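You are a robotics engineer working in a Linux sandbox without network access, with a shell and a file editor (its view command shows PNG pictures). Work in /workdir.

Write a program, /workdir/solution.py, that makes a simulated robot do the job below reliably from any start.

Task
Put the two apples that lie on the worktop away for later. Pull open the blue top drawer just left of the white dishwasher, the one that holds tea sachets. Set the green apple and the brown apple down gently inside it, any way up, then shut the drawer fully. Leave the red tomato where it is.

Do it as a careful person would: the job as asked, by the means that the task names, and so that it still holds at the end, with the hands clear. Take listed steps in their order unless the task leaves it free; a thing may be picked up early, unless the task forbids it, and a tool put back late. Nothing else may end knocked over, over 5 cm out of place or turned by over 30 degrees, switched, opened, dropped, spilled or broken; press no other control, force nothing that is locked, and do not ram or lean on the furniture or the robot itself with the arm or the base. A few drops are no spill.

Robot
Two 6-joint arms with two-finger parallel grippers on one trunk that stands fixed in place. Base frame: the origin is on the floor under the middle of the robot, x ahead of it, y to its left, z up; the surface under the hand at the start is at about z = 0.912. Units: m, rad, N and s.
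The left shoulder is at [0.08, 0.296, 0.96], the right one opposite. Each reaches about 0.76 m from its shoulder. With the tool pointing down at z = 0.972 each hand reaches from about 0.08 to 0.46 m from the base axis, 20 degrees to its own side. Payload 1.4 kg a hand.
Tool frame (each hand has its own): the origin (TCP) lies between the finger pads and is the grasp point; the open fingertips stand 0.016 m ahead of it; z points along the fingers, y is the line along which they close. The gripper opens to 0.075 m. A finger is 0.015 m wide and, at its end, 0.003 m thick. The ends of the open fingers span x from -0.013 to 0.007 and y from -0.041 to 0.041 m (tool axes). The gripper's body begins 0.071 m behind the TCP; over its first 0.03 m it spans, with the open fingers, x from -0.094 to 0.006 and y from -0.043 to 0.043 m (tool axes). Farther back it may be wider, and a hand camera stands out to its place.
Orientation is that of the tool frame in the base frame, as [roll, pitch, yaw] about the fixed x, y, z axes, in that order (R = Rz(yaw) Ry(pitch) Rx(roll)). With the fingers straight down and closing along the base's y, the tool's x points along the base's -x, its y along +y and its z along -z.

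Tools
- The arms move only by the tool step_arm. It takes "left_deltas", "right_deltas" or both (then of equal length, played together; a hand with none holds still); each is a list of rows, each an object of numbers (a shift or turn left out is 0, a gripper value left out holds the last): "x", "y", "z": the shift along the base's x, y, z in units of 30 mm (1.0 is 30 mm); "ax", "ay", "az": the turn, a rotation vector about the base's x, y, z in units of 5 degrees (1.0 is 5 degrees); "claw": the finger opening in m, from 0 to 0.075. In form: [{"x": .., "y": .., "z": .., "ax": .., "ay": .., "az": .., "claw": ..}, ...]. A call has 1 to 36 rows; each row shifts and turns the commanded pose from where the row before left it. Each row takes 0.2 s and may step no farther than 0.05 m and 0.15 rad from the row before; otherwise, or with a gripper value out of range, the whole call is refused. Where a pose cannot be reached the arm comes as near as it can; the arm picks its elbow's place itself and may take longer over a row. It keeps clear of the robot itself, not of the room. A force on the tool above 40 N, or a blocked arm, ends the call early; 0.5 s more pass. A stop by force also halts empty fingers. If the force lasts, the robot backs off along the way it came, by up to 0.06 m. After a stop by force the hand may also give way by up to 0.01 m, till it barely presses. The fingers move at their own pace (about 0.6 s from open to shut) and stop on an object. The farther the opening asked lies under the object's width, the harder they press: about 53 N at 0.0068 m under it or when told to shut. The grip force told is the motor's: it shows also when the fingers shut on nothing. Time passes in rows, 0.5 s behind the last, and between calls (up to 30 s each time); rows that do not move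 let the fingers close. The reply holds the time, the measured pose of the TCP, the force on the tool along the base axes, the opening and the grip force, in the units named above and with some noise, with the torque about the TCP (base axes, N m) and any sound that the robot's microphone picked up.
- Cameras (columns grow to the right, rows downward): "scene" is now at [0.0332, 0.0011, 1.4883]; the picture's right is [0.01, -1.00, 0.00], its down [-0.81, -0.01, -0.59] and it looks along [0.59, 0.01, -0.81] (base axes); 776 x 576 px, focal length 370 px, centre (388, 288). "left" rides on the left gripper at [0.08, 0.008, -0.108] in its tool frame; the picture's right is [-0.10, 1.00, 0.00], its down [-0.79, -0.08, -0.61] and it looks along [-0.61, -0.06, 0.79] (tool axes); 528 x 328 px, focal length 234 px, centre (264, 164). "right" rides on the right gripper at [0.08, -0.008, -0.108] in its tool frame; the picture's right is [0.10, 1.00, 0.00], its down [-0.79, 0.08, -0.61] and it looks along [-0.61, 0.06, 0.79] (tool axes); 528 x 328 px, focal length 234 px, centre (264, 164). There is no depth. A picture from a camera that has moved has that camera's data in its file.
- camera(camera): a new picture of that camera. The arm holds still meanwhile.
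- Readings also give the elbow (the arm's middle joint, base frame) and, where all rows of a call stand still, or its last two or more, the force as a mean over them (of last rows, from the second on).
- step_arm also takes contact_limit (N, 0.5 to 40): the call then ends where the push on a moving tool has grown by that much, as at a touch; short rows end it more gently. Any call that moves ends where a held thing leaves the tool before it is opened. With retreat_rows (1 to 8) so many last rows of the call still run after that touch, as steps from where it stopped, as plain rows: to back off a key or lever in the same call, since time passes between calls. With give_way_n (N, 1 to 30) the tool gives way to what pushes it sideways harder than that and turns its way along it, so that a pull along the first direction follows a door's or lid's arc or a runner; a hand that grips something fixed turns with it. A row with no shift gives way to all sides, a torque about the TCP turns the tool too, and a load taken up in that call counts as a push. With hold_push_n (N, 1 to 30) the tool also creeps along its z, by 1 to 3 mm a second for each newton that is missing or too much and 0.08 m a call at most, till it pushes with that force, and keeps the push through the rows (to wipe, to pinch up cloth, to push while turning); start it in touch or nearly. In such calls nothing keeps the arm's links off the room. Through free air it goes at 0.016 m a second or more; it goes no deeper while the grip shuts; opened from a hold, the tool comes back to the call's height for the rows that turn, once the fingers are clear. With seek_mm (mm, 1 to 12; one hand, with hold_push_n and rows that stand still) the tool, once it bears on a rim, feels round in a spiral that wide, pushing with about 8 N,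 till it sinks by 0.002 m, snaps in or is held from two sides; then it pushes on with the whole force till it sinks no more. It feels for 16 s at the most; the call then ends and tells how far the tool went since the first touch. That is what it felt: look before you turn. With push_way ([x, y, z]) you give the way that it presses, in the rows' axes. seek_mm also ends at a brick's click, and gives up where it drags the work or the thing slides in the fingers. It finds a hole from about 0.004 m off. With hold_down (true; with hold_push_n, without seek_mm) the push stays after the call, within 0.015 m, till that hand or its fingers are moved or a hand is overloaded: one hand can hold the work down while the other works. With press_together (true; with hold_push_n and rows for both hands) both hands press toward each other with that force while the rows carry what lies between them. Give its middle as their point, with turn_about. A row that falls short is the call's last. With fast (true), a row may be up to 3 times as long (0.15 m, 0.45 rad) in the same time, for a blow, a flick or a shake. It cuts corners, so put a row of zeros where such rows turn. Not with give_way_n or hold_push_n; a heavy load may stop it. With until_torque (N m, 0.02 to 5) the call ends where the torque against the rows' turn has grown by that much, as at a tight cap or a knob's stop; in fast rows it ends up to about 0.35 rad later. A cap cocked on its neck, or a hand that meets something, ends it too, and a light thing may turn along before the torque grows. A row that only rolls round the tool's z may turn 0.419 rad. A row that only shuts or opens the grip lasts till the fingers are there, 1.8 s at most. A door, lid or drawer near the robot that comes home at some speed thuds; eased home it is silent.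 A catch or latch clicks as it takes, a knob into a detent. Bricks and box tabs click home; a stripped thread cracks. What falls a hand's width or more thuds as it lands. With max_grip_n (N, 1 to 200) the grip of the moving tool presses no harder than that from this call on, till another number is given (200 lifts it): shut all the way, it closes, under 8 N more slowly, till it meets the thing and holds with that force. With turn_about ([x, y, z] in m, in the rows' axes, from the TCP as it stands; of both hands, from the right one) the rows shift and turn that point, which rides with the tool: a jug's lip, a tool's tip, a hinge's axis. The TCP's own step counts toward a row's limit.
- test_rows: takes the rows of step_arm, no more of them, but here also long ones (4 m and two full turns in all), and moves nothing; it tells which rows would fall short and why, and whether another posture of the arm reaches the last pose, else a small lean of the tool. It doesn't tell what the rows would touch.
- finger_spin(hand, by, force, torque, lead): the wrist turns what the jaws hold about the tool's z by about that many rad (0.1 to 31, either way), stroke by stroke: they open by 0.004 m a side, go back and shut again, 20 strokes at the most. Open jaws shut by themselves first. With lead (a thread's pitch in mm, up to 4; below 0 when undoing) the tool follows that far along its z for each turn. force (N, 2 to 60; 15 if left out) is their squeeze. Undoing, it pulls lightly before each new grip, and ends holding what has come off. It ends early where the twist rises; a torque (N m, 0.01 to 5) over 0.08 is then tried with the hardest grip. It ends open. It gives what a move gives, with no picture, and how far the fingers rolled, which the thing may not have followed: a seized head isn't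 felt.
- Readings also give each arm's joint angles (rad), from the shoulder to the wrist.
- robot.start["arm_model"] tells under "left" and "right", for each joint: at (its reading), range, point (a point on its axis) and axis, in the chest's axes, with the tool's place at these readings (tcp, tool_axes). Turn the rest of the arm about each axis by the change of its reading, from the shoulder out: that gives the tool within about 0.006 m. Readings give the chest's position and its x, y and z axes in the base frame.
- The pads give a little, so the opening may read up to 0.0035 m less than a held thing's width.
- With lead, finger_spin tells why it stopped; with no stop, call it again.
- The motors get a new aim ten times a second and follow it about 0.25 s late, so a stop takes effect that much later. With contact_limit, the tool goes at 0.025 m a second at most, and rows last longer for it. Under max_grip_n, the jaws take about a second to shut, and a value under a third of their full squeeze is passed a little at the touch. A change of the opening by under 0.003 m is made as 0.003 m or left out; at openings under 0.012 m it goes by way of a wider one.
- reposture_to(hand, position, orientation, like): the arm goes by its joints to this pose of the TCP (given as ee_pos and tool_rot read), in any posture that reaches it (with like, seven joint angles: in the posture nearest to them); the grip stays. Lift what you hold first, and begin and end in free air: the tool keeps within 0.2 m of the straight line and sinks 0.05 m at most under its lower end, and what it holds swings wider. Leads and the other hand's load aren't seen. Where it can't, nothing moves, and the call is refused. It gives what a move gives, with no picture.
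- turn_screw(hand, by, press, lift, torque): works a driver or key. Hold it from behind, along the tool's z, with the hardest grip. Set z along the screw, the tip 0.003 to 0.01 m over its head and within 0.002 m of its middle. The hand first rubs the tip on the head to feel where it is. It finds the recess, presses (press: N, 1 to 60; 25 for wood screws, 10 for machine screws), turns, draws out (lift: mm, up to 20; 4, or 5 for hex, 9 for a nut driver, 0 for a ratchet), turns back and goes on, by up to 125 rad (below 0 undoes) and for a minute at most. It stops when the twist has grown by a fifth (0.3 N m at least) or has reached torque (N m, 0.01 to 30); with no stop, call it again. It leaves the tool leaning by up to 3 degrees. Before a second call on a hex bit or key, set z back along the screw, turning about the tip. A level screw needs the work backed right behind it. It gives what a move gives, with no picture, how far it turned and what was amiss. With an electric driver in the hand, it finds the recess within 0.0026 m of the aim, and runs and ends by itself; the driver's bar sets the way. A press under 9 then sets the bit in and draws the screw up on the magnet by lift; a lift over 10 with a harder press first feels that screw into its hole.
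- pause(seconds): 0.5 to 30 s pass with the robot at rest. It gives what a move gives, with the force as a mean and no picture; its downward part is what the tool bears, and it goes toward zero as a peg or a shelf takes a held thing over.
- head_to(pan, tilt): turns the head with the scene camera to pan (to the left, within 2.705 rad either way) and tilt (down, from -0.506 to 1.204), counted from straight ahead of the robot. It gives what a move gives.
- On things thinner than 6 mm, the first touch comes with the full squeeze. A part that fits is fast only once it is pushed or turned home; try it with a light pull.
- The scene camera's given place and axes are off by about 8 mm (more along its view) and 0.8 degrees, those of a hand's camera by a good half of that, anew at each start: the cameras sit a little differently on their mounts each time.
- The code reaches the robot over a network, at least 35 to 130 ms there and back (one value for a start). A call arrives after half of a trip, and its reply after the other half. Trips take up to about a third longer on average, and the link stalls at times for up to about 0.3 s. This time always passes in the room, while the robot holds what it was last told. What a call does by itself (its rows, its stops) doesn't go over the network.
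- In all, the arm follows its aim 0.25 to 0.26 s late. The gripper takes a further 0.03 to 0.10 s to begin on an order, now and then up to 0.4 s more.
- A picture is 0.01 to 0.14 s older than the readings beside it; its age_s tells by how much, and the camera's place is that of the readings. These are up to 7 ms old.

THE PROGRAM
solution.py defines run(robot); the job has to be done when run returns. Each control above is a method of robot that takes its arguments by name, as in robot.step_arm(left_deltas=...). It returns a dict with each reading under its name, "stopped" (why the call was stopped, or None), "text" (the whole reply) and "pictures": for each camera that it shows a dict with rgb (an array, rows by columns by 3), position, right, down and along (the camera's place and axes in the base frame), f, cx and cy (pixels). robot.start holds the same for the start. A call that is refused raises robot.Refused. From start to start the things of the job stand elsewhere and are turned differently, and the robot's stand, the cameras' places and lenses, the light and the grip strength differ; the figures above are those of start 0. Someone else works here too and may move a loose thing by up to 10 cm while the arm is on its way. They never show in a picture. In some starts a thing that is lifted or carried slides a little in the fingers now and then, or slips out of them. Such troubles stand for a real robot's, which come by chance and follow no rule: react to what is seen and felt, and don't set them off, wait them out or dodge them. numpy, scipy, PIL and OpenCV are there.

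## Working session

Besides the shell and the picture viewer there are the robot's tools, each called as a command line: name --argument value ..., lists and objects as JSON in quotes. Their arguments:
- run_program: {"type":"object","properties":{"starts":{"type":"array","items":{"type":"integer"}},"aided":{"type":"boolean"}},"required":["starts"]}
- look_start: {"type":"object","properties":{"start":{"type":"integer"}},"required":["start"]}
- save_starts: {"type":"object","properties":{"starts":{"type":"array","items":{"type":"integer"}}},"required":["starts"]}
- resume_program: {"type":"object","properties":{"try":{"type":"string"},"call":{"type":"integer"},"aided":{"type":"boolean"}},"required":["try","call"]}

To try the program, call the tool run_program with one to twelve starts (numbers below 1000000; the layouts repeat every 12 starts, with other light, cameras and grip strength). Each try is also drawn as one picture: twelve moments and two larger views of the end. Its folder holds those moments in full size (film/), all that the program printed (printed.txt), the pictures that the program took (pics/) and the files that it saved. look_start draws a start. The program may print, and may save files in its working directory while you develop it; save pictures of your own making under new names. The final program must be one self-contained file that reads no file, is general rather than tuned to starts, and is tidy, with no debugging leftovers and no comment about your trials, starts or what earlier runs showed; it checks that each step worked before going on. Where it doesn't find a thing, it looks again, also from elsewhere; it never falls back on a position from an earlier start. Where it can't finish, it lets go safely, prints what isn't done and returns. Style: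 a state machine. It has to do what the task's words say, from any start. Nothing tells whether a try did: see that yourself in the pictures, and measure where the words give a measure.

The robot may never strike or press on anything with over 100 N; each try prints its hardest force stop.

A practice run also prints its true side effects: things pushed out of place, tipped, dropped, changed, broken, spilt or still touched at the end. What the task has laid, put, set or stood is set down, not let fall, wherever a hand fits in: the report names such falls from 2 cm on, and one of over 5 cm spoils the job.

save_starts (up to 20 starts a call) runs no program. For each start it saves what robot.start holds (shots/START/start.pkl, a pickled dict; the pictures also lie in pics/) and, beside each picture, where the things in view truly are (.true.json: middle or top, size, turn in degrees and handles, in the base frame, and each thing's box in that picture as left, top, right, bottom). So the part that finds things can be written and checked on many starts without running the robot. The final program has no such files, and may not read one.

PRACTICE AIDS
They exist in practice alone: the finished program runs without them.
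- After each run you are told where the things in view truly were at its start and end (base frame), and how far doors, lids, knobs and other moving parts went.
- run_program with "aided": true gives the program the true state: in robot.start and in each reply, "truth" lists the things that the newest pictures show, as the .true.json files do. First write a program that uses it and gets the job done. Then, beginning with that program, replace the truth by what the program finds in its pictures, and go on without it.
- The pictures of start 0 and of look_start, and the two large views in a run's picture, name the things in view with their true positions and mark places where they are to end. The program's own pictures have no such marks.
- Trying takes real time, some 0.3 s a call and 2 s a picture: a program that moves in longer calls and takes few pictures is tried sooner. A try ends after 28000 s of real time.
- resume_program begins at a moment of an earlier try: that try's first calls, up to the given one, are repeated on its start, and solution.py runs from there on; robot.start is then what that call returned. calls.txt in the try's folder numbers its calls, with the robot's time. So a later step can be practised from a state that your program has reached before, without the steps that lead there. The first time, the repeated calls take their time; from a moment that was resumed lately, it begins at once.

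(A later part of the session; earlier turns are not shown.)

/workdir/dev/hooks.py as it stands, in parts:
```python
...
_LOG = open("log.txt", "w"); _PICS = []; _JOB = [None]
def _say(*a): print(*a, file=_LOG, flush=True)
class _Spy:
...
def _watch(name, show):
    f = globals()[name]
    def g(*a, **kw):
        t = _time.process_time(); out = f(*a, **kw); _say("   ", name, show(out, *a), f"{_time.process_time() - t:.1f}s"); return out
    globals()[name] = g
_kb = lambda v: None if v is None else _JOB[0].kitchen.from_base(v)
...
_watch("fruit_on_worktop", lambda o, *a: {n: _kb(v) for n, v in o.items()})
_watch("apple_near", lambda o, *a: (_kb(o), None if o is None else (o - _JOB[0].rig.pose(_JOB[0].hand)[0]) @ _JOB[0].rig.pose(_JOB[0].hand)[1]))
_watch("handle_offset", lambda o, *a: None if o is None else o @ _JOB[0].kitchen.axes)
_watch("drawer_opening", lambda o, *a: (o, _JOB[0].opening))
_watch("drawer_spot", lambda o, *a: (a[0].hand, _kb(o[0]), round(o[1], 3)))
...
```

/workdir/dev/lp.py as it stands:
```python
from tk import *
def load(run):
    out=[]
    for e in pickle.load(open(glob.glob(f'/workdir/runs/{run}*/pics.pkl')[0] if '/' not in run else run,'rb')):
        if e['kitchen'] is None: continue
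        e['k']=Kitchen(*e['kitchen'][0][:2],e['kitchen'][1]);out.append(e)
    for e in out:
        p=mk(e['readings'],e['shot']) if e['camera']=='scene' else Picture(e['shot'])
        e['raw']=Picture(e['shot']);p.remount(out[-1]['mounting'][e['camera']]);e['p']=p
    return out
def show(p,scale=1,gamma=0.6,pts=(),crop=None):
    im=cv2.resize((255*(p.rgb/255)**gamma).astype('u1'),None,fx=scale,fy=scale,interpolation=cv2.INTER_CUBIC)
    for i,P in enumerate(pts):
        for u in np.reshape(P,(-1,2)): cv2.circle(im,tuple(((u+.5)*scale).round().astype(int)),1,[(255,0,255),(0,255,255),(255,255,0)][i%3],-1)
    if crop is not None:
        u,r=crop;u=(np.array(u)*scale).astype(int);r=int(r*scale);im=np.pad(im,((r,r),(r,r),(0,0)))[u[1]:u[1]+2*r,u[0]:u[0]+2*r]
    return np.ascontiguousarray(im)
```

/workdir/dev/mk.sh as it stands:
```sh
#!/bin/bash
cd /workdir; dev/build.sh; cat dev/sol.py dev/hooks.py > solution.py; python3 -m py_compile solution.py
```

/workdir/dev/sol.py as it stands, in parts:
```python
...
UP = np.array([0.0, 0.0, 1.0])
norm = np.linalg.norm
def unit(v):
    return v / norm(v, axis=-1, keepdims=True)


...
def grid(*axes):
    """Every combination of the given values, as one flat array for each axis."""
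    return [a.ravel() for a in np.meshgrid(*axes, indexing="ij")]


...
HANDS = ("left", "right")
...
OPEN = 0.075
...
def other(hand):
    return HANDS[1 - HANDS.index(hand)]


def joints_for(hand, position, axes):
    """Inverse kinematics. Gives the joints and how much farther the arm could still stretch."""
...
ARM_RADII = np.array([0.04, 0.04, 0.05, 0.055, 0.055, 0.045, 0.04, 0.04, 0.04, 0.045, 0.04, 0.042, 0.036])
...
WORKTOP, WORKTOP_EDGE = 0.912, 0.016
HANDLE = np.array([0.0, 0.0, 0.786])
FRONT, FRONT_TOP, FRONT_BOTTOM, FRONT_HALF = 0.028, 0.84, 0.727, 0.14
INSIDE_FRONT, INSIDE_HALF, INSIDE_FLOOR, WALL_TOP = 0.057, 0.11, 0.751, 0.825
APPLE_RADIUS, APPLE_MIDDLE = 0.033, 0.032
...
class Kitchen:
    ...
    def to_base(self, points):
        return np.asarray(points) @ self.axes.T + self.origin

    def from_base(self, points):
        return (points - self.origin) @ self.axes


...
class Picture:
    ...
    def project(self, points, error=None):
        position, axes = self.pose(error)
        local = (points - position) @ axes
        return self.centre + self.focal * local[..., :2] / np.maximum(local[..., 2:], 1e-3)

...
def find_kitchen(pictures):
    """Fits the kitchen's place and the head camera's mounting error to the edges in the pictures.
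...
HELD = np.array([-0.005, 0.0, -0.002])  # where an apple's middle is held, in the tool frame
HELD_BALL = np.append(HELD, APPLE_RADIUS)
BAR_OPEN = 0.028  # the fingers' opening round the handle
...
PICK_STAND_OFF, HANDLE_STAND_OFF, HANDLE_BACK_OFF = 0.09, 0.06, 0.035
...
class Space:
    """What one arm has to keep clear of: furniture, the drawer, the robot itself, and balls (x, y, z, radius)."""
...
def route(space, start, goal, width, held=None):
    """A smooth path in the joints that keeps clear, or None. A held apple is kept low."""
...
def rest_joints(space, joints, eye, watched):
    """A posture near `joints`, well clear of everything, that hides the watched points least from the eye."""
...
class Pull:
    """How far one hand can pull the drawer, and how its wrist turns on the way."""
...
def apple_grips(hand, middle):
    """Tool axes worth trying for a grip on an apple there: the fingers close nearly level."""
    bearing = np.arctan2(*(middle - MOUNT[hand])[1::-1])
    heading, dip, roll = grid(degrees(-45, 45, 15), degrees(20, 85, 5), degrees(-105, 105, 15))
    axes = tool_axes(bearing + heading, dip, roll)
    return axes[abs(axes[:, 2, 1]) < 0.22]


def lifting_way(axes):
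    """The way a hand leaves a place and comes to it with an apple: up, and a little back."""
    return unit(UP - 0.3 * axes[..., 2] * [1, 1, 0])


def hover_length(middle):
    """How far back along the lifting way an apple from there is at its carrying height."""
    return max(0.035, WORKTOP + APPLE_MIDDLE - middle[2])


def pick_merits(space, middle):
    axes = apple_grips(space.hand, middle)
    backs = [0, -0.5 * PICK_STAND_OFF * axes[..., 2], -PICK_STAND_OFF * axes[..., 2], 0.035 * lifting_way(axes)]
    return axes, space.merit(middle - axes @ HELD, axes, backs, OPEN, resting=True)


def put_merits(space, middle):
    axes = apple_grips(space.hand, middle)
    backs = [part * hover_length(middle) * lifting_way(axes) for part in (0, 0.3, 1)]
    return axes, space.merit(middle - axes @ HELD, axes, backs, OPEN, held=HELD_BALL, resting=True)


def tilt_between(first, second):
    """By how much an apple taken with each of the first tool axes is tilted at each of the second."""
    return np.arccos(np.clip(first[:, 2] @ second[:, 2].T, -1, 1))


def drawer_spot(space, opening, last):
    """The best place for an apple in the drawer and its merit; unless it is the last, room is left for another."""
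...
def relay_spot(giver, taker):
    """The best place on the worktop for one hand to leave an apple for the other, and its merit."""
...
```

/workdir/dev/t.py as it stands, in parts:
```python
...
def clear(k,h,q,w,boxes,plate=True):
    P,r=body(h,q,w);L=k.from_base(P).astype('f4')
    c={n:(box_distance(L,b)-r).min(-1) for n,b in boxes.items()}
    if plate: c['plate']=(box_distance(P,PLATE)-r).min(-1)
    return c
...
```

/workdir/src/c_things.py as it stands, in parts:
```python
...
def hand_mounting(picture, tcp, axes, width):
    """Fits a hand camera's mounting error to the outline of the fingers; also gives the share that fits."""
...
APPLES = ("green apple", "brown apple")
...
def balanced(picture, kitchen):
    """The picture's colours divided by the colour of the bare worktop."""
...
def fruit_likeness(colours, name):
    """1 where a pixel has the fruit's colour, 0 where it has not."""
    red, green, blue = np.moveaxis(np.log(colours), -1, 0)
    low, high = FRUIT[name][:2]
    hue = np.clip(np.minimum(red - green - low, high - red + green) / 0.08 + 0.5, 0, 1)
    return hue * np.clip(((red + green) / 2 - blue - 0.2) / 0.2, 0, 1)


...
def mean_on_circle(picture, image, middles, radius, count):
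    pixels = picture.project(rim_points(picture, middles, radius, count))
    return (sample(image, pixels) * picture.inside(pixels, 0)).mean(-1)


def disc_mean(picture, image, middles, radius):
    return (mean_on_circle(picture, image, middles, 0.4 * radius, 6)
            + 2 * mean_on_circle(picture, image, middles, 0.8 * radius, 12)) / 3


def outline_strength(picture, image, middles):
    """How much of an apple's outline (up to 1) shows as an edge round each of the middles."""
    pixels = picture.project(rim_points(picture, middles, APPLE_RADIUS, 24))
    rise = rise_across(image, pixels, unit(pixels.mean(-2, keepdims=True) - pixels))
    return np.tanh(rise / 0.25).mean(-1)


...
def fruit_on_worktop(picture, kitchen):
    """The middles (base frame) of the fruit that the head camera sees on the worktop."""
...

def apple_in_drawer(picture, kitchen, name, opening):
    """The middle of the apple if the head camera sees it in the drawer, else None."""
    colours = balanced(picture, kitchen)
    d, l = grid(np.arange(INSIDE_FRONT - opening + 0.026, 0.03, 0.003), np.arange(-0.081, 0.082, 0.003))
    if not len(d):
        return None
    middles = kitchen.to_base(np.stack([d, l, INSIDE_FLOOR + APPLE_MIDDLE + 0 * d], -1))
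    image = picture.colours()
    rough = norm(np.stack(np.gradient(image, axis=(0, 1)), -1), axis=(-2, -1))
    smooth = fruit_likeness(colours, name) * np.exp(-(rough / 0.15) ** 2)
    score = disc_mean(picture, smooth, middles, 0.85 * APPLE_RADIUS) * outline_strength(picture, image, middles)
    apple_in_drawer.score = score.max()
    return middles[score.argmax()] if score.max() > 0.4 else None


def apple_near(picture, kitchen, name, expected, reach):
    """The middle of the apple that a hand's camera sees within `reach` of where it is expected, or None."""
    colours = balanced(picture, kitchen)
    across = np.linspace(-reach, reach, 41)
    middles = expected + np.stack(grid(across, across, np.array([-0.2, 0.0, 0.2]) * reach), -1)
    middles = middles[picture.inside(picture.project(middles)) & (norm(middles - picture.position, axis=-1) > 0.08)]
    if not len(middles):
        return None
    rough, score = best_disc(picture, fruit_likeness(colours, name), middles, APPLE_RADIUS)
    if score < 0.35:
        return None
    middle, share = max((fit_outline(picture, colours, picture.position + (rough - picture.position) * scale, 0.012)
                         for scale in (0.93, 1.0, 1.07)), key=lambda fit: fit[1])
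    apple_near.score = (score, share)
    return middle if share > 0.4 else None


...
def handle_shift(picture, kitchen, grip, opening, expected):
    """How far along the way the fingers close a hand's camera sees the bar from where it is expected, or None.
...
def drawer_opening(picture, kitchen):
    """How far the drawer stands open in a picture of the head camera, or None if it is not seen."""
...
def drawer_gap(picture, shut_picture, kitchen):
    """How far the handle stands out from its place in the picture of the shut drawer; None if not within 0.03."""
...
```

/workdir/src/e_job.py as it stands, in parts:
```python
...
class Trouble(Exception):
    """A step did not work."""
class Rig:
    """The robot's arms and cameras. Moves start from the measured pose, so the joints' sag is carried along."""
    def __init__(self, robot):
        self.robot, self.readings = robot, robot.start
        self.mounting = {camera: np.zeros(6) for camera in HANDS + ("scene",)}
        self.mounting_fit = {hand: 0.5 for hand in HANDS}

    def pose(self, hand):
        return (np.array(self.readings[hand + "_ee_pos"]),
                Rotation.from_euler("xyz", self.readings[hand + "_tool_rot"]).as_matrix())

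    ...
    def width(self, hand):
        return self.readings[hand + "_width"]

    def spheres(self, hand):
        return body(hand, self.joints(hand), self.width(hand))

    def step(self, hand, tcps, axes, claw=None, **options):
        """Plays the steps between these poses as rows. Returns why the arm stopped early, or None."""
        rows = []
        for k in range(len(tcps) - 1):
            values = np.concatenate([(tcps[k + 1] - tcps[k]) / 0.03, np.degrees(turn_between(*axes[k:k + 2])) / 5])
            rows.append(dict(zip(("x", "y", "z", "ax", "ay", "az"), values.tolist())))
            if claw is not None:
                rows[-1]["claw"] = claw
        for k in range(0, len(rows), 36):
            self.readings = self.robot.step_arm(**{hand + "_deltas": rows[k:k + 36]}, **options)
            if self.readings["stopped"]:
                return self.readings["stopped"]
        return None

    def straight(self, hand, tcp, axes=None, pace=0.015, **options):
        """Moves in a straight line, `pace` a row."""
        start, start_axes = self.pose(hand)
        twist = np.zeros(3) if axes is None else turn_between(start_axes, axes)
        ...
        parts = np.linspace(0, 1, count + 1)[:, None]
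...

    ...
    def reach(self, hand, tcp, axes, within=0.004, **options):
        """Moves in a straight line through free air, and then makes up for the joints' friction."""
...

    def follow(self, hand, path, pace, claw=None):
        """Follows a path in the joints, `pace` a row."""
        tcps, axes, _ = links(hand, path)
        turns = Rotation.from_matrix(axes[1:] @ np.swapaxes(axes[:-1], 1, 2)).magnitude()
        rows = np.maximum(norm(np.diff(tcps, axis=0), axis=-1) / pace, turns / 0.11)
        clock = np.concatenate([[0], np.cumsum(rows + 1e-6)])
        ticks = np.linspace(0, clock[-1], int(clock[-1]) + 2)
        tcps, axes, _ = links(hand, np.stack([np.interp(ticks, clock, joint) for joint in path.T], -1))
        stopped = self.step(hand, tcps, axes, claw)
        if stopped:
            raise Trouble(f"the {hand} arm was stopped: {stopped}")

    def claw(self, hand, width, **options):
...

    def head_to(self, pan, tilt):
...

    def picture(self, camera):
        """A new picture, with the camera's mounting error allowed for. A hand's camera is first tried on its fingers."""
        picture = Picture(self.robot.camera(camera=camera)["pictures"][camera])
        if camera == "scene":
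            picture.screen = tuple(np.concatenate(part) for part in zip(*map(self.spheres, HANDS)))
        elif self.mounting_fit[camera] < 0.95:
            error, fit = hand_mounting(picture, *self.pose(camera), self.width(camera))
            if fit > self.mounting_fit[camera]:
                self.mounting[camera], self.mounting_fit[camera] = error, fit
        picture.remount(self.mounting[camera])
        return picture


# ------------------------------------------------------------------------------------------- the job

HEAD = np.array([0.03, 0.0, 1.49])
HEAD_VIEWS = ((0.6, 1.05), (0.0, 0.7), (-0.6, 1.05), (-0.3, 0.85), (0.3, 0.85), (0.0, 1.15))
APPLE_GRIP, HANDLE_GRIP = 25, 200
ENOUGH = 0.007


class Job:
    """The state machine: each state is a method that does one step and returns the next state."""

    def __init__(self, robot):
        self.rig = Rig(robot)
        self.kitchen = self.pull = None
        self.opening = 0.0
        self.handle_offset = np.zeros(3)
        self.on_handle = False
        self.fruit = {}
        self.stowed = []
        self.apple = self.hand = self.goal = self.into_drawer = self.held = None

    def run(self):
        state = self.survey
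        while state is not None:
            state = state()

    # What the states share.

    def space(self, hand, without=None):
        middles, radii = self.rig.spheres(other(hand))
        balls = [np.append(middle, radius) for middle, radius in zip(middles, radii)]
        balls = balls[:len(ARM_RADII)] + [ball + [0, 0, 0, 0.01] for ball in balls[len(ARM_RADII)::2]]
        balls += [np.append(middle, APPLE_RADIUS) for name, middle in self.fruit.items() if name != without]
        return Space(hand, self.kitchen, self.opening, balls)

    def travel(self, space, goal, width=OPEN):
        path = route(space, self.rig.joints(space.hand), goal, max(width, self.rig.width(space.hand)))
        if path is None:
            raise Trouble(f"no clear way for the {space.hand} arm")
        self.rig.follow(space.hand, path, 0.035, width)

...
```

View /workdir/dev/m1.png

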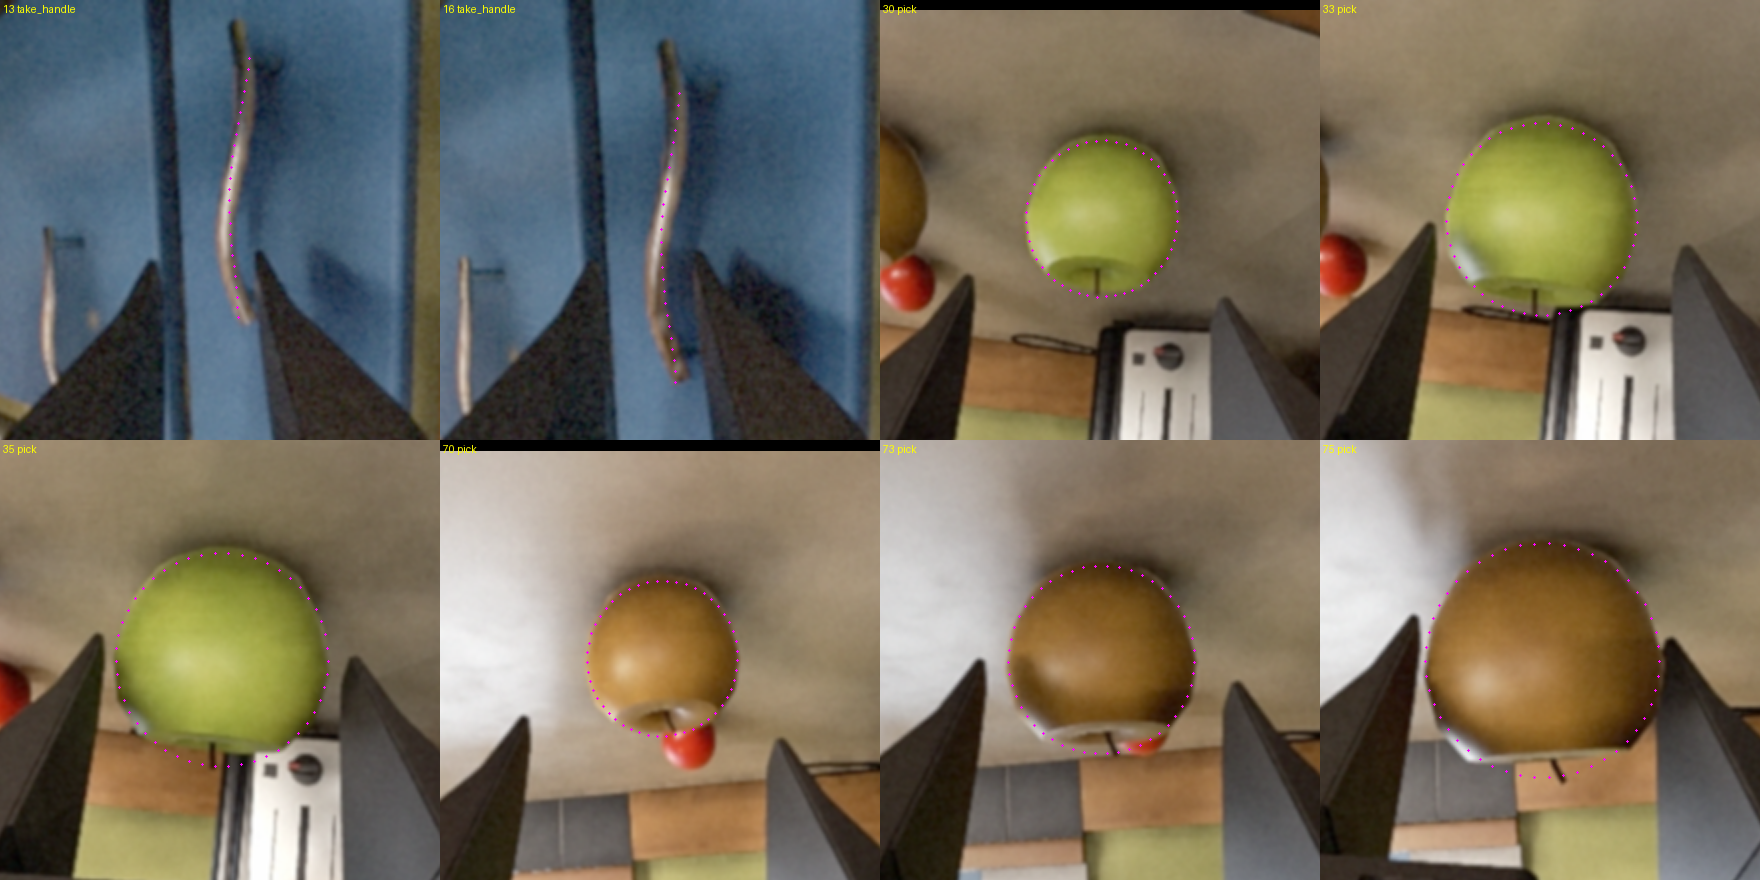

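```bash
cd /workdir; python3 - <<'E'
s=open('src/c_things.py').read()
a=s.index('def apple_in_drawer(');b=s.index('def apple_near(')
s=s[:a]+'''def apples_in_drawer(picture, opening, first_picture, first_opening, kitchen):
    """The middles of the apples that have come into the drawer since the first picture of it."""
    d, l = grid(np.arange(INSIDE_FRONT - opening + 0.026, 0.03, 0.003), np.arange(-0.081, 0.082, 0.003))
    if not len(d):
        return {}
    middles = kitchen.to_base(np.stack([d, l, INSIDE_FLOOR + APPLE_MIDDLE + 0 * d], -1))
    corners = kitchen.to_base(np.stack(grid([0.05, 0.3], [-0.1, 0.1], [INSIDE_FLOOR]), -1))
    warp = cv2.getPerspectiveTransform(np.float32(first_picture.project(corners - first_opening * kitchen.inward)),
                                       np.float32(picture.project(corners - opening * kitchen.inward)))
    image = picture.colours()
    change = image - cv2.warpPerspective(first_picture.colours(), warp, image.shape[1::-1])
    change = np.clip((norm(change - np.median(change, (0, 1)), axis=-1) - 0.15) / 0.25, 0, 1)
    colours, outline = balanced(picture, kitchen), outline_strength(picture, image, middles)
    found = {}
    apples_in_drawer.score = []
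    for name in APPLES:
        likeness = change * fruit_likeness(colours, name)
        score = outline * (disc_mean(picture, likeness, middles, APPLE_RADIUS)
                           - 0.7 * mean_on_circle(picture, likeness, middles, 1.25 * APPLE_RADIUS, 16))
        apples_in_drawer.score.append(round(float(score.max()), 2))
        if score.max() > 0.25:
            found[name] = middles[score.argmax()]
    return found


'''+s[b:]
open('src/c_things.py','w').write(s)

s=open('src/e_job.py').read()
s=s.replace('''        self.mounting_fit = {hand: 0.5 for hand in HANDS}
''','''        self.mounting_fit = {}
''')
s=s.replace('''        elif self.mounting_fit[camera] < 0.95:
            error, fit = hand_mounting(picture, *self.pose(camera), self.width(camera))
            if fit > self.mounting_fit[camera]:
                self.mounting[camera], self.mounting_fit[camera] = error, fit
''','''        else:
            error, fit = hand_mounting(picture, *self.pose(camera), self.width(camera))
            fingers = camera, self.width(camera) > 0.05
            if fit > self.mounting_fit.get(fingers, 0.6):
                self.mounting[camera], self.mounting_fit[fingers] = error, fit
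''')
s=s.replace('''    def spheres(self, hand):''','''    def force(self, hand):
        return np.array(self.readings[hand + "_contact_force"])

    def spheres(self, hand):''')
s=s.replace('''    def follow(self, hand, path, pace, claw=None):''','''    def follow(self, hand, path, pace):''').replace('self.step(hand, tcps, axes, claw)','self.step(hand, tcps, axes)')
s=s.replace('''    def step(self, hand, tcps, axes, claw=None, **options):''','''    def step(self, hand, tcps, axes, **options):''').replace('''            if claw is not None:
                rows[-1]["claw"] = claw
''','')
s=s[:s.index('# ------------------------------------------------------------------------------------------- the job')]
s+='''# ------------------------------------------------------------------------------------------- the job

HEAD = np.array([0.03, 0.0, 1.49])
SURVEY_VIEWS = (((0.6, 1.05), (0.0, 0.7), (-0.6, 1.05)), ((-0.3, 0.85), (0.3, 0.85), (0.0, 1.15)))
APPLE_GRIP, HANDLE_GRIP = 30, 200  # N; the second is as hard as the fingers can
LEAST_APPLE_WIDTH, LEAST_BAR_WIDTH, MOST_BAR_WIDTH = 0.045, 0.003, 0.017
ROOMY, TIGHT = 0.007, -0.004  # merits: good enough, and the least that is tried
SHUT = 0.002
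TRIES = {"open": 5, "green apple": 9, "brown apple": 9, "shut": 5}


class Job:
    """The state machine: each state is a method that takes one step and returns the next state.

    survey -> look -> decide, and from there one of
        take_handle -> pull_drawer -> look
        choose_hand -> pick -> carry -> set_down -> look
        take_handle -> push_drawer -> look
        finish
    A step that does not work raises Trouble and leads to recover."""

    def __init__(self, robot):
        self.rig = Rig(robot)
        self.kitchen = self.pull = self.gaze = None
        self.tries = dict.fromkeys(TRIES, 0)
        self.task = None
        # The drawer: how far it is open, and where the hand on its handle aims and reads to be.
        self.opening, self.aim, self.handle_offset = 0.0, 0.0, np.zeros(3)
        self.on_handle = False
        self.shut_view = self.open_view = None
        # The fruit: middles on the worktop, and those in the drawer as they lie with it shut.
        self.fruit, self.stowed = {}, {}
        # The hand at work, and what it does with an apple.
        self.hand = self.source = self.goal = self.pick_axes = self.put_axes = None
        self.holding = self.into_drawer = False
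        self.carry_setbacks = 0

    def run(self):
        state = self.survey
        while state is not None:
            try:
                state = state()
            except (Trouble, self.rig.robot.Refused) as trouble:
                print(f"{state.__name__}: {trouble}")
                state = self.finish if state in (self.survey, self.recover) else self.recover

    # ---- what the states share

    def space(self, hand, without=None, other_arm=True):
        middles = {**self.fruit, **{name: middle - self.opening * self.kitchen.inward
                                    for name, middle in self.stowed.items()}}
        balls = [np.append(middle, APPLE_RADIUS) for name, middle in middles.items() if name != without]
        if other_arm:
            spheres = np.column_stack(self.rig.spheres(other(hand)))
            balls += [*spheres[:len(ARM_RADII)], *(spheres[len(ARM_RADII)::2] + [0, 0, 0, 0.015])]
        return Space(hand, self.kitchen, self.opening, balls)

    def travel(self, space, goal):
        path = route(space, self.rig.joints(space.hand), goal, self.rig.width(space.hand))
        if path is None:
            raise Trouble(f"there is no clear way for the {space.hand} arm")
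        self.rig.follow(space.hand, path, 0.035)

    def park(self, hand):
        """Takes an arm out of the head camera's view of the worktop and the drawer."""
        if self.on_handle and hand == self.pull.hand:
            return
        space = self.space(hand)
        space.boxes["fruit"] = (WORKTOP_EDGE, 0.6, -0.8, 0.0, 0.9, WORKTOP + 0.07)
        worktop = grid(np.arange(0.05, 0.4, 0.08), np.arange(-0.75, -0.1, 0.08), [WORKTOP])
        drawer = grid(np.linspace(-self.opening, FRONT, 5), np.linspace(-FRONT_HALF, FRONT_HALF, 9), [HANDLE[2]])
        joints = self.rig.joints(hand)
        goal = rest_joints(space, joints, HEAD, self.kitchen.to_base(np.hstack([worktop, drawer]).T))
        if norm(goal - joints) > 0.1:
            self.travel(space, goal)

    def take_in(self, picture):
        """Notes where the head camera sees the drawer and the fruit."""
        gap = drawer_gap(picture, self.shut_view, self.kitchen)
        opening = drawer_opening(picture, self.kitchen) if gap is None else gap
        if opening is not None:
            self.handle_offset = self.handle_offset + (opening - self.opening) * self.kitchen.inward * self.on_handle
            self.opening = opening
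        self.fruit.update(fruit_on_worktop(picture, self.kitchen))
        if self.open_view is not None:
            for name, middle in apples_in_drawer(picture, self.opening, *self.open_view, self.kitchen).items():
                self.stowed[name] = middle + self.opening * self.kitchen.inward
        elif self.opening > self.pull.length - 0.03:
            self.open_view = picture, self.opening
        self.stowed = {name: middle for name, middle in self.stowed.items() if name not in self.fruit}

    def unseen(self):
        return [name for name in APPLES if name not in self.fruit and name not in self.stowed]

    def slide(self, aim, pace):
        """Moves the aim of the hand on the handle along the runners. Returns how far the drawer went."""
        hand, before = self.pull.hand, self.opening
        aims = np.linspace(self.aim, aim, int(abs(aim - self.aim) / pace - 1e-6) + 2)
        stopped = self.rig.step(hand, *map(np.array, zip(*map(self.pull.pose, aims))))
        self.aim = aim
        self.opening = (self.kitchen.origin + self.handle_offset - self.rig.pose(hand)[0]) @ self.kitchen.inward
        if stopped or self.rig.width(hand) < LEAST_BAR_WIDTH:
            raise Trouble(stopped or "the handle slipped from the fingers")
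        return abs(self.opening - before)

    def let_go_of_handle(self):
        hand = self.pull.hand
        tcp, axes = self.rig.pose(hand)
        self.on_handle = False
        self.rig.claw(hand, BAR_OPEN)
        self.handle_offset = tcp - self.pull.pose(self.opening)[0]
        unhooking = 0.15 * self.pull.side * axes[:, 1]
        self.rig.reach(hand, tcp + HANDLE_BACK_OFF * (unhooking - axes[:, 2]), axes, within=0.008, pace=0.008)

    def check_grip(self):
        if self.rig.width(self.hand) < LEAST_APPLE_WIDTH:
            raise Trouble(f"the {self.task} is not in the fingers")

    def lower_and_release(self, most):
        """Lowers the held apple in short steps till the hand sinks no more, then eases off and opens."""
        hand = self.hand
        heights, forces = [self.rig.pose(hand)[0][2]], [self.rig.force(hand)[2]]
        while True:
            stopped = self.rig.shift(hand, -0.005 * UP)
            self.check_grip()
            heights.append(self.rig.pose(hand)[0][2])
            forces.append(self.rig.force(hand)[2])
            stalled = len(heights) > 3 and heights[-4] - heights[-1] < 0.004
            borne = len(heights) > 2 and heights[-3] - heights[-1] < 0.004 and forces[-1] - min(forces) > 12
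            if stopped or stalled or borne:
                break
            if heights[0] - heights[-1] > most:
                raise Trouble(f"nothing bears the {self.task}")
        self.rig.shift(hand, 0.008 * UP)
        self.rig.claw(hand, OPEN)
        self.holding = False

    # ---- the states

    def survey(self):
        """Finds the kitchen, and plans the pull."""
        pictures = []
        for views in SURVEY_VIEWS:
            for view in views:
                self.rig.head_to(*view)
                pictures.append(self.rig.picture("scene"))
            kitchen, error, share = find_kitchen(pictures)
            if share > 0.6:
                break
        else:
            raise Trouble("the kitchen was not recognised")
        self.pull = max((Pull(Space(hand, kitchen, None, [])) for hand in HANDS), key=lambda pull: pull.length)
        if self.pull.length < 0.14:
            raise Trouble("neither arm can pull the drawer far enough")
        self.kitchen, self.rig.mounting["scene"] = kitchen, error
        way = kitchen.to_base([0.05, -0.3, WORKTOP]) - HEAD
        self.gaze = np.array([np.arctan2(way[1], way[0]), np.arctan2(-way[2], np.hypot(*way[:2]))])
        self.rig.head_to(*self.gaze)
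        return self.look

    def look(self):
        """Clears the view and looks; for an apple that does not show, again with the head turned."""
        for hand in HANDS:
            self.park(hand)
        picture = self.rig.picture("scene")
        self.shut_view = self.shut_view or picture
        self.fruit = {}
        self.take_in(picture)
        if self.unseen():
            for aside in ((-0.45, 0.1), (0.45, 0.1), (0.0, -0.2)):
                if self.unseen():
                    self.rig.head_to(*(self.gaze + aside))
                    self.take_in(self.rig.picture("scene"))
            self.rig.head_to(*self.gaze)
        return self.decide

    def decide(self):
        """Takes up the first step of the job that is not done and has tries left."""
        waiting = [name for name in APPLES if name in self.fruit and self.tries[name] < TRIES[name]]
        may_pull = self.tries["open"] < TRIES["open"]
        if waiting and self.opening < self.pull.length - 0.03 and may_pull:
            self.task, state = "open", self.pull_drawer if self.on_handle else self.take_handle
        elif waiting and self.opening > 0.14:
            self.task, state = waiting[0], self.choose_hand
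        elif self.opening > SHUT and self.tries["shut"] < TRIES["shut"]:
            self.task, state = "shut", self.push_drawer if self.on_handle else self.take_handle
        else:
            return self.finish
        self.tries[self.task] += 1
        return state

    def take_handle(self):
        hand = self.hand = self.pull.hand
        tcp, axes = self.pull.pose(self.opening)
        closing, ahead = axes[:, 1], axes[:, 2]
        stand_offs = (HANDLE_STAND_OFF, 0.03) if self.opening < 0.01 else (HANDLE_BACK_OFF,)
        self.rig.claw(hand, BAR_OPEN)
        self.travel(self.space(hand), joints_for(hand, tcp + self.handle_offset - stand_offs[0] * ahead, axes)[0])
        for stand_off in stand_offs:
            self.rig.reach(hand, tcp + self.handle_offset - stand_off * ahead, axes)
            shift = handle_shift(self.rig.picture(hand), self.kitchen, (tcp, axes), self.opening, self.handle_offset)
            if shift is not None:
                self.handle_offset = self.handle_offset + shift * closing
        self.rig.reach(hand, tcp + self.handle_offset - 0.022 * ahead, axes, within=0.002)
        if self.rig.shift(hand, 0.032 * ahead, pace=0.005, contact_limit=10):
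            self.rig.shift(hand, -0.003 * ahead)
        self.rig.claw(hand, 0.0, max_grip_n=HANDLE_GRIP)
        if not LEAST_BAR_WIDTH < self.rig.width(hand) < MOST_BAR_WIDTH:
            raise Trouble("the fingers missed the handle")
        self.on_handle, self.aim = True, self.opening
        self.handle_offset = self.rig.pose(hand)[0] - tcp
        return self.pull_drawer if self.task == "open" else self.push_drawer

    def pull_drawer(self):
        self.hand = self.pull.hand
        while self.opening < self.pull.length - 0.006:
            if self.aim > self.opening + 0.06:
                raise Trouble("the drawer does not come")
            self.slide(self.aim + min(0.05, self.pull.length - self.opening), 0.01)
        self.slide((self.aim + self.opening) / 2, 0.01)
        return self.look

    def choose_hand(self):
        """Chooses the hand for the apple. Where no hand serves both ends, one sets it down within the other's reach."""
        spaces = {hand: self.space(hand, self.task, other_arm=False) for hand in HANDS}
        last = not any(name in self.fruit for name in APPLES if name != self.task)
        picks = {hand: pick_merits(spaces[hand], self.fruit[self.task])[1].max() for hand in HANDS}
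        spots = {hand: drawer_spot(spaces[hand], self.opening, last) for hand in HANDS}
        busy = self.pull.hand if self.on_handle else None
        options = [(min(picks[hand], spots[hand][1], 0.015) - 0.004 * (hand == busy), hand, spots[hand][0], True)
                   for hand in HANDS]
        if max(option[0] for option in options) < ROOMY:
            for giver, taker in (HANDS, HANDS[::-1]):
                if picks[taker] < ROOMY and min(picks[giver], spots[taker][1]) > TIGHT:
                    spot, merit = relay_spot(spaces[giver], spaces[taker])
                    options.append((min(merit, spots[taker][1], 0.015) - 0.008, giver, spot, False))
        merit, self.hand, self.goal, self.into_drawer = max(options, key=lambda option: option[0])
        if merit < TIGHT:
            raise Trouble(f"no hand has room to take the {self.task} to the drawer")
        if self.hand == busy:
            self.let_go_of_handle()
            self.park(self.hand)
        return self.pick

    def pick(self):
        """Closes in on the apple in stages, with a look by the hand's camera at each, and lifts it."""
        hand, middle = self.hand, self.fruit[self.task]
        space = self.space(hand, self.task)
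        grips, merits = pick_merits(space, middle)
        puts, later = put_merits(space, self.goal)
        later = (np.minimum(later, 0.025) - (0.015 if self.into_drawer else 0.3) * tilt_between(grips, puts)).max(1)
        axes = grips[(np.minimum(merits, 0.03) + later - 0.01 * grips[:, 2, 2]).argmax()]
        ahead, offset = axes[:, 2], axes @ HELD
        self.rig.claw(hand, OPEN)
        self.travel(self.space(hand), joints_for(hand, middle - offset - PICK_STAND_OFF * ahead, axes)[0])
        for stand_off, leeway in ((PICK_STAND_OFF, 0.035), (0.045, 0.02), (0.022, 0.012)):
            self.rig.reach(hand, middle - offset - stand_off * ahead, axes, within=0.001 + 0.05 * stand_off)
            seen = apple_near(self.rig.picture(hand), self.kitchen, self.task, middle, leeway)
            if seen is None or norm(seen - middle) > leeway:
                raise Trouble(f"the {self.task} is not where it was")
            middle = seen
        self.rig.reach(hand, middle - offset, axes, pace=0.008)
        self.rig.claw(hand, 0.0, max_grip_n=APPLE_GRIP)
        self.check_grip()
        self.holding, self.carry_setbacks, self.source = True, 0, self.fruit.pop(self.task)
        tcp, self.pick_axes = self.rig.pose(hand)
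        self.rig.reach(hand, tcp + 0.035 * lifting_way(axes), axes, within=0.008)
        self.check_grip()
        return self.carry

    def carry(self):
        """Carries the apple low over the worktop, and leaves that only beside the drawer."""
        hand, start = self.hand, self.rig.joints(self.hand)
        self.fruit.update(fruit_on_worktop(self.rig.picture("scene"), self.kitchen))
        self.fruit.pop(self.task, None)
        space = self.space(hand)
        puts, merits = put_merits(space, self.goal)
        merits -= (0.008 if self.into_drawer else 0.3) * tilt_between(self.pick_axes[None], puts)[0]
        if not np.isfinite(merits.max()):
            raise Trouble("the place is out of reach")
        axes = self.put_axes = puts[merits.argmax()]
        hover = self.goal - axes @ HELD + hover_length(self.goal) * lifting_way(axes)
        stops = [start, joints_for(hand, hover, axes)[0]]
        if self.into_drawer and self.kitchen.from_base(self.rig.pose(hand)[0])[1] < -INSIDE_HALF:
            corner = self.kitchen.to_base([0.04, -0.1, WORKTOP + APPLE_MIDDLE + 0.03])
            grips = apple_grips(hand, corner)
            merits = space.merit(corner - grips @ HELD, grips, [0], OPEN, held=HELD_BALL, resting=True)
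            joints = joints_for(hand, corner - grips @ HELD, grips)[0]
            detour = norm(joints - stops[0], axis=-1) + norm(joints - stops[1], axis=-1)
            if merits.max() > ROOMY:
                stops.insert(1, joints[(np.minimum(merits, 0.025) - 0.02 * detour).argmax()])
        legs = [route(space, first, second, OPEN, HELD_BALL) for first, second in zip(stops, stops[1:])]
        if any(leg is None for leg in legs):
            raise Trouble(f"there is no clear way for the {self.task}")
        self.rig.follow(hand, np.vstack(legs), 0.02)
        self.rig.reach(hand, hover, axes, within=0.008)
        self.check_grip()
        return self.set_down

    def set_down(self):
        hand, axes = self.hand, self.put_axes
        tcp, way = self.goal - axes @ HELD, lifting_way(axes)
        self.rig.reach(hand, tcp + 0.025 * way, axes, within=0.006, pace=0.012)
        self.rig.shift(hand, -0.012 * way, pace=0.006)
        self.lower_and_release(0.05)
        left_at = self.rig.pose(hand)[0]
        if self.into_drawer:
            self.stowed[self.task] = self.goal + self.opening * self.kitchen.inward
        else:
            self.fruit[self.task] = self.goal
        self.rig.shift(hand, 0.015 * UP, pace=0.008)
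        self.rig.reach(hand, left_at + 0.06 * way, axes, within=0.01, pace=0.01)
        self.rig.reach(hand, tcp + max(hover_length(self.goal), 0.07) * way, axes, within=0.02)
        return self.look

    def push_drawer(self):
        """Eases the drawer home, presses it there, and lets go."""
        hand = self.hand = self.pull.hand
        while self.opening > 0.03:
            if self.aim < self.opening - 0.06:
                raise Trouble("the drawer does not go in")
            self.slide(self.aim - min(0.06, self.opening - 0.025), 0.012)
        sliding = -self.rig.force(hand) @ self.kitchen.inward
        press = min(max(sliding + 8, 12 + 8 * self.tries["shut"]), 33)
        while self.aim > -0.07:
            went = self.slide(self.aim - max(0.004, min(self.opening - 0.008, 0.012)), 0.004)
            if went < 0.0015 and -self.rig.force(hand) @ self.kitchen.inward > press:
                break
        self.slide((self.aim + self.opening) / 2, 0.01)
        self.let_go_of_handle()
        return self.look

    def recover(self):
        """Brings the hand at work back into the clear. An apple that it cannot deliver goes back to where it was."""
        hand = self.hand
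        if self.holding and self.rig.width(hand) > LEAST_APPLE_WIDTH:
            self.carry_setbacks += 1
            tcp, axes = self.rig.pose(hand)
            self.rig.straight(hand, tcp + hover_length(tcp) * lifting_way(axes))
            if self.carry_setbacks > 3:
                raise Trouble(f"the {self.task} could not be put anywhere")
            if self.carry_setbacks > 1:
                self.goal, self.into_drawer = self.source, False
            return self.carry
        self.holding = False
        if self.on_handle and hand == self.pull.hand and self.task in ("open", "shut"):
            self.let_go_of_handle()
        elif hand is not None:
            self.rig.claw(hand, OPEN if self.task in APPLES else BAR_OPEN)
            tcp, axes = self.rig.pose(hand)
            space = self.space(hand)
            ways = np.array([0 * UP, -axes[:, 2], lifting_way(axes), unit(UP - axes[:, 2])])
            merits = space.merit(tcp + 0.05 * ways, np.array([axes] * len(ways)), [0], self.rig.width(hand))
            self.rig.straight(hand, tcp + 0.05 * ways[merits.argmax()], pace=0.01)
        return self.look

    def finish(self):
        """Lets go of whatever is still held, and says what is not done."""
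        for name in APPLES:
            if name not in self.stowed:
                print(f"not done: the {name} is not in the drawer")
        if self.opening > SHUT:
            print("not done: the drawer is not shut")


def run(robot):
    Job(robot).run()
'''
open('src/e_job.py','w').write(s)
s=open('dev/hooks.py').read()
s=s.replace('''_watch("handle_offset", lambda o, *a: None if o is None else o @ _JOB[0].kitchen.axes)
''','''_watch("handle_shift", lambda o, *a: (o, getattr(handle_shift, "score", "")))
_watch("drawer_gap", lambda o, *a: (o, getattr(drawer_gap, "score", "")))
_watch("apples_in_drawer", lambda o, *a: ({n: _kb(v) for n, v in o.items()}, getattr(apples_in_drawer, "score", "")))
''').replace('''_JOB[0].rig.pose(_JOB[0].hand)[1]))''','''_JOB[0].rig.pose(_JOB[0].hand)[1], getattr(apple_near, "score", "")))''')
s=s.replace('def _say(*a): print(*a, file=_LOG, flush=True)','''_print = print
def _say(*a): _print(" ".join(map(str, a)).replace("np.float64", "").replace("np.float32", "").replace("array", ""), file=_LOG, flush=True)
def print(*a): _print(*a); _say("PRINT", *a)''')
open('dev/hooks.py','w').write(s)
E
dev/mk.sh; cd dev; python3 - <<'E'
from lp import *
E=load('008');V=[e for e in E if 'overview<choose' in e['tag']]
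for e in V: print({n:e['k'].from_base(v) for n,v in apples_in_drawer(e['p'],drawer_opening(e['p'],e['k']),V[0]['p'],0.288,e['k']).items()},apples_in_drawer.score)
E
```

```text
{} [0.0, 0.0]
{'green apple': array([-0.063, -0.045,  0.783]), 'brown apple': array([ 0.006, -0.03 ,  0.783])} [1.0, 0.43]
{'green apple': array([-0.064, -0.042,  0.783]), 'brown apple': array([-0.16 , -0.042,  0.783])} [1.0, 0.85]
```

run_program --starts '[5,2,6,11]' --aided true

```text
start 5: the program ran to its end; ended at 192 s after 137 calls; force stops 0; side effects: none; picture: runs/009_start5/film.png
truly, at the start (base frame, m): toaster drawer middle [0.601, 0.496, 0.771], slid to 0.0 (shut 0.0, open 0.34); greening apple middle [0.503, 0.087, 0.94], turned 172.0 degrees; russet apple middle [0.571, -0.092, 0.94], turned -89.0 degrees; dishwasher start button middle [0.404, -0.13, 0.806], slid to -0.0 (shut 0.0, open 0.002); dishwasher cancel button middle [0.404, -0.065, 0.806], slid to -0.0 (shut 0.0, open 0.002); dishwasher quick button middle [0.404, 0.015, 0.806], slid to -0.0 (shut 0.0, open 0.002); pull-out pantry middle [-0.105, 0.79, 0.806], slid to 0.0 (shut 0.0, open 0.5); dishwasher normal button middle [0.404, 0.055, 0.806], slid to -0.0 (shut 0.0, open 0.002); dishwasher heavy button middle [0.404, 0.095, 0.806], slid to -0.0 (shut 0.0, open 0.002); microwave door middle [0.556, 0.753, 1.054], turned to 0.0 degrees (shut 0.0, open 95.0)
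truly, at the end (base frame, m): toaster drawer middle [0.601, 0.496, 0.771], slid to -0.0 (shut 0.0, open 0.34); greening apple middle [0.539, 0.543, 0.779], turned -73.0 degrees; russet apple middle [0.531, 0.469, 0.78], turned 0.0 degrees; disposer switch middle [0.42, -0.366, 0.791], turned to -24.0 degrees (shut -24.0, open 24.0); microwave door middle [0.556, 0.753, 1.054], turned to 0.0 degrees (shut 0.0, open 95.0); microwave one key middle [0.65, 0.584, 1.053], slid to -0.0 (shut 0.0, open 0.002); microwave four key middle [0.65, 0.584, 1.03], slid to -0.0 (shut 0.0, open 0.002); microwave drink key middle [0.65, 0.584, 1.075], slid to -0.0 (shut 0.0, open 0.002); microwave seven key middle [0.65, 0.584, 1.008], slid to -0.0 (shut 0.0, open 0.002); microwave popcorn key middle [0.65, 0.584, 1.098], slid to -0.0 (shut 0.0, open 0.002); microwave stop key middle [0.65, 0.584, 0.963], slid to -0.0 (shut 0.0, open 0.002); microwave two key middle [0.662, 0.566, 1.053], slid to -0.0 (shut 0.0, open 0.002); microwave five key middle [0.662, 0.566, 1.03], slid to -0.0 (shut 0.0, open 0.002); microwave soup key middle [0.662, 0.566, 1.075], slid to -0.0 (shut 0.0, open 0.002); microwave eight key middle [0.662, 0.566, 1.008], slid to -0.0 (shut 0.0, open 0.002); microwave potato key middle [0.662, 0.566, 1.098], slid to -0.0 (shut 0.0, open 0.002)
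truly, parts that move: toaster drawer slides from 0 (shut) to 340 (open) mm: 0 at the start, 0 to 232.4 on the way, -0 at the end; dishwasher start button slides from 0 (shut) to 2 (open) mm: -0 at the start, -0 to -0 on the way, -0 at the end; dishwasher cancel button slides from 0 (shut) to 2 (open) mm: -0 at the start, -0 to -0 on the way, -0 at the end; dishwasher quick button slides from 0 (shut) to 2 (open) mm: -0 at the start, -0 to -0 on the way, -0 at the end; pull-out pantry slides from 0 (shut) to 500 (open) mm: 0 at the start, 0 to 0 on the way, 0 at the end; dishwasher normal button slides from 0 (shut) to 2 (open) mm: -0 at the start, -0 to -0 on the way, -0 at the end; dishwasher heavy button slides from 0 (shut) to 2 (open) mm: -0 at the start, -0 to -0 on the way, -0 at the end; microwave door turns from 0 (shut) to 95 (open) degrees: 0 at the start, 0 to 0 on the way, 0 at the end
choose_hand: the left arm was stopped: stopped in row 3 (left hand): the arm was blocked; the commanded pose is now the measured one

start 2: the program ran to its end; ended at 291 s after 233 calls; force stops 0; side effects: none; picture: runs/009_start2/film.png
truly, at the start (base frame, m): toaster drawer middle [0.882, -0.109, 0.771], slid to 0.0 (shut 0.0, open 0.34); greening apple middle [0.622, -0.177, 0.94], turned 105.0 degrees; russet apple middle [0.573, -0.319, 0.94], turned 90.0 degrees; dishwasher cancel button middle [0.346, -0.367, 0.806], slid to -0.0 (shut 0.0, open 0.002); dishwasher quick button middle [0.402, -0.31, 0.806], slid to -0.0 (shut 0.0, open 0.002); dishwasher start button middle [0.3, -0.413, 0.806], slid to -0.0 (shut 0.0, open 0.002); dishwasher normal button middle [0.431, -0.282, 0.806], slid to -0.0 (shut 0.0, open 0.002);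 dishwasher heavy button middle [0.459, -0.254, 0.806], slid to -0.0 (shut 0.0, open 0.002); dishwasher door middle [0.425, -0.326, 0.508], turned to 0.0 degrees (shut 0.0, open 88.0); plum tomato middle [0.677, -0.45, 0.932], turned -134.0 degrees; pull-out pantry middle [0.591, 0.597, 0.806], slid to 0.0 (shut 0.0, open 0.5)
truly, at the end (base frame, m): toaster drawer middle [0.882, -0.109, 0.771], slid to 0.0 (shut 0.0, open 0.34); russet apple middle [0.821, -0.116, 0.779], turned 170.0 degrees; dishwasher heavy button middle [0.459, -0.254, 0.806], slid to -0.0 (shut 0.0, open 0.002); dishwasher normal button middle [0.431, -0.282, 0.806], slid to -0.0 (shut 0.0, open 0.002); dishwasher start button middle [0.3, -0.413, 0.806], slid to -0.0 (shut 0.0, open 0.002); dishwasher quick button middle [0.402, -0.31, 0.806], slid to -0.0 (shut 0.0, open 0.002); dishwasher cancel button middle [0.346, -0.367, 0.806], slid to -0.0 (shut 0.0, open 0.002)
truly, parts that move: toaster drawer slides from 0 (shut) to 340 (open) mm: 0 at the start, 0 to 298 on the way, 0 at the end; dishwasher cancel button slides from 0 (shut) to 2 (open) mm: -0 at the start, -0 to -0 on the way, -0 at the end; dishwasher quick button slides from 0 (shut) to 2 (open) mm: -0 at the start, -0 to -0 on the way, -0 at the end; dishwasher start button slides from 0 (shut) to 2 (open) mm: -0 at the start, -0 to -0 on the way, -0 at the end; dishwasher normal button slides from 0 (shut) to 2 (open) mm: -0 at the start, -0 to -0 on the way, -0 at the end; dishwasher heavy button slides from 0 (shut) to 2 (open) mm: -0 at the start, -0 to -0 on the way, -0 at the end; dishwasher door turns from 0 (shut) to 88 (open) degrees: 0 at the start, 0 to 0 on the way, 0 at the end; pull-out pantry slides from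 0 (shut) to 500 (open) mm: 0 at the start, 0 to 0 on the way, 0 at the end
take_handle: the fingers missed the handle
take_handle: the fingers missed the handle
pick: the left arm fell short

start 6: the program ran to its end; ended at 172 s after 120 calls; force stops 0; side effects: none; picture: runs/009_start6/film.png
truly, at the start (base frame, m): toaster drawer middle [0.847, -0.145, 0.771], slid to 0.0 (shut 0.0, open 0.34); greening apple middle [0.404, -0.402, 0.94], turned 61.0 degrees; dishwasher quick button middle [0.367, -0.346, 0.806], slid to -0.0 (shut 0.0, open 0.002); dishwasher normal button middle [0.395, -0.317, 0.806], slid to -0.0 (shut 0.0, open 0.002); dishwasher cancel button middle [0.31, -0.402, 0.806], slid to -0.0 (shut 0.0, open 0.002); dishwasher heavy button middle [0.424, -0.289, 0.806], slid to -0.0 (shut 0.0, open 0.002); dishwasher start button middle [0.264, -0.448, 0.806], slid to -0.0 (shut 0.0, open 0.002); pull-out pantry middle [0.555, 0.562, 0.806], slid to -0.0 (shut 0.0, open 0.5); dishwasher door middle [0.39, -0.362, 0.508], turned to 0.0 degrees (shut 0.0, open 88.0); disposer switch middle [0.109, -0.626, 0.791], turned to -24.0 degrees (shut -24.0, open 24.0); plum tomato middle [0.472, -0.655, 0.932], turned -134.0 degrees
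truly, at the end (base frame, m): toaster drawer middle [0.847, -0.144, 0.771], slid to 0.0001 (shut 0.0, open 0.34); plum tomato middle [0.472, -0.655, 0.932], turned -134.0 degrees; dishwasher start button middle [0.264, -0.448, 0.806], slid to -0.0 (shut 0.0, open 0.002); dishwasher cancel button middle [0.31, -0.402, 0.806], slid to -0.0 (shut 0.0, open 0.002)
truly, parts that move: toaster drawer slides from 0 (shut) to 340 (open) mm: 0 at the start, 0 to 300.8 on the way, 0.1 at the end; dishwasher quick button slides from 0 (shut) to 2 (open) mm: -0 at the start, -0 to -0 on the way, -0 at the end; dishwasher normal button slides from 0 (shut) to 2 (open) mm: -0 at the start, -0 to -0 on the way, -0 at the end; dishwasher cancel button slides from 0 (shut) to 2 (open) mm: -0 at the start, -0 to -0 on the way, -0 at the end; dishwasher heavy button slides from 0 (shut) to 2 (open) mm: -0 at the start, -0 to -0 on the way, -0 at the end; dishwasher start button slides from 0 (shut) to 2 (open) mm: -0 at the start, -0 to -0 on the way, -0 at the end; pull-out pantry slides from 0 (shut) to 500 (open) mm: -0 at the start, -0 to -0 on the way, -0 at the end; dishwasher door turns from 0 (shut) to 88 (open) degrees: 0 at the start, 0 to 0 on the way, 0 at the end
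pick: the green apple is not where it was

start 11: the program ran to its end; ended at 164 s after 112 calls; force stops 1, the hardest at 40 N; side effects: none; picture: runs/009_start11/film.png
truly, at the start (base frame, m): toaster drawer middle [0.811, -0.109, 0.771], slid to 0.0 (shut 0.0, open 0.34); greening apple middle [0.668, -0.339, 0.94], turned 9.0 degrees; russet apple middle [0.535, -0.446, 0.94], turned 45.0 degrees; dishwasher start button middle [0.229, -0.413, 0.806], slid to -0.0 (shut 0.0, open 0.002); dishwasher cancel button middle [0.275, -0.367, 0.806], slid to -0.0 (shut 0.0, open 0.002); dishwasher quick button middle [0.332, -0.31, 0.806], slid to -0.0 (shut 0.0, open 0.002); dishwasher normal button middle [0.36, -0.282, 0.806], slid to -0.0 (shut 0.0, open 0.002); disposer switch middle [0.074, -0.591, 0.791], turned to -24.0 degrees (shut -24.0, open 24.0); dishwasher heavy button middle [0.388, -0.254, 0.806], slid to -0.0 (shut 0.0, open 0.002); plum tomato middle [0.599, -0.501, 0.932], turned -134.0 degrees
truly, at the end (base frame, m): toaster drawer middle [0.811, -0.109, 0.771], slid to 0.0001 (shut 0.0, open 0.34); greening apple middle [0.809, -0.159, 0.779], turned 48.0 degrees; dishwasher start button middle [0.229, -0.413, 0.806], slid to -0.0 (shut 0.0, open 0.002); plum tomato middle [0.599, -0.501, 0.932], turned -134.0 degrees; dishwasher cancel button middle [0.275, -0.367, 0.806], slid to -0.0 (shut 0.0, open 0.002); dishwasher heavy button middle [0.388, -0.254, 0.806], slid to -0.0 (shut 0.0, open 0.002); dishwasher quick button middle [0.332, -0.31, 0.806], slid to -0.0 (shut 0.0, open 0.002); dishwasher normal button middle [0.36, -0.282, 0.806], slid to -0.0 (shut 0.0, open 0.002)
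truly, parts that move: toaster drawer slides from 0 (shut) to 340 (open) mm: 0 at the start, 0 to 296.7 on the way, 0.1 at the end; dishwasher start button slides from 0 (shut) to 2 (open) mm: -0 at the start, -0 to -0 on the way, -0 at the end; dishwasher cancel button slides from 0 (shut) to 2 (open) mm: -0 at the start, -0 to -0 on the way, -0 at the end; dishwasher quick button slides from 0 (shut) to 2 (open) mm: -0 at the start, -0 to -0 on the way, -0 at the end; dishwasher normal button slides from 0 (shut) to 2 (open) mm: -0 at the start, -0 to -0 on the way, -0 at the end; disposer switch turns from -24 (shut) to 24 (open) degrees: -24 at the start, -24 to -24 on the way, -24 at the end; dishwasher heavy button slides from 0 (shut) to 2 (open) mm: -0 at the start, -0 to -0 on the way, -0 at the end; small pull-out board slides from 0 (shut) to 300 (open) mm: 0 at the start, 0 to 0 on the way, 0 at the end
carry: the right arm was stopped: stopped in row 3 (right hand): the force on the tool passed its limit at 40 N (the readings are from after the stop); the commanded pose is now the measured one
```

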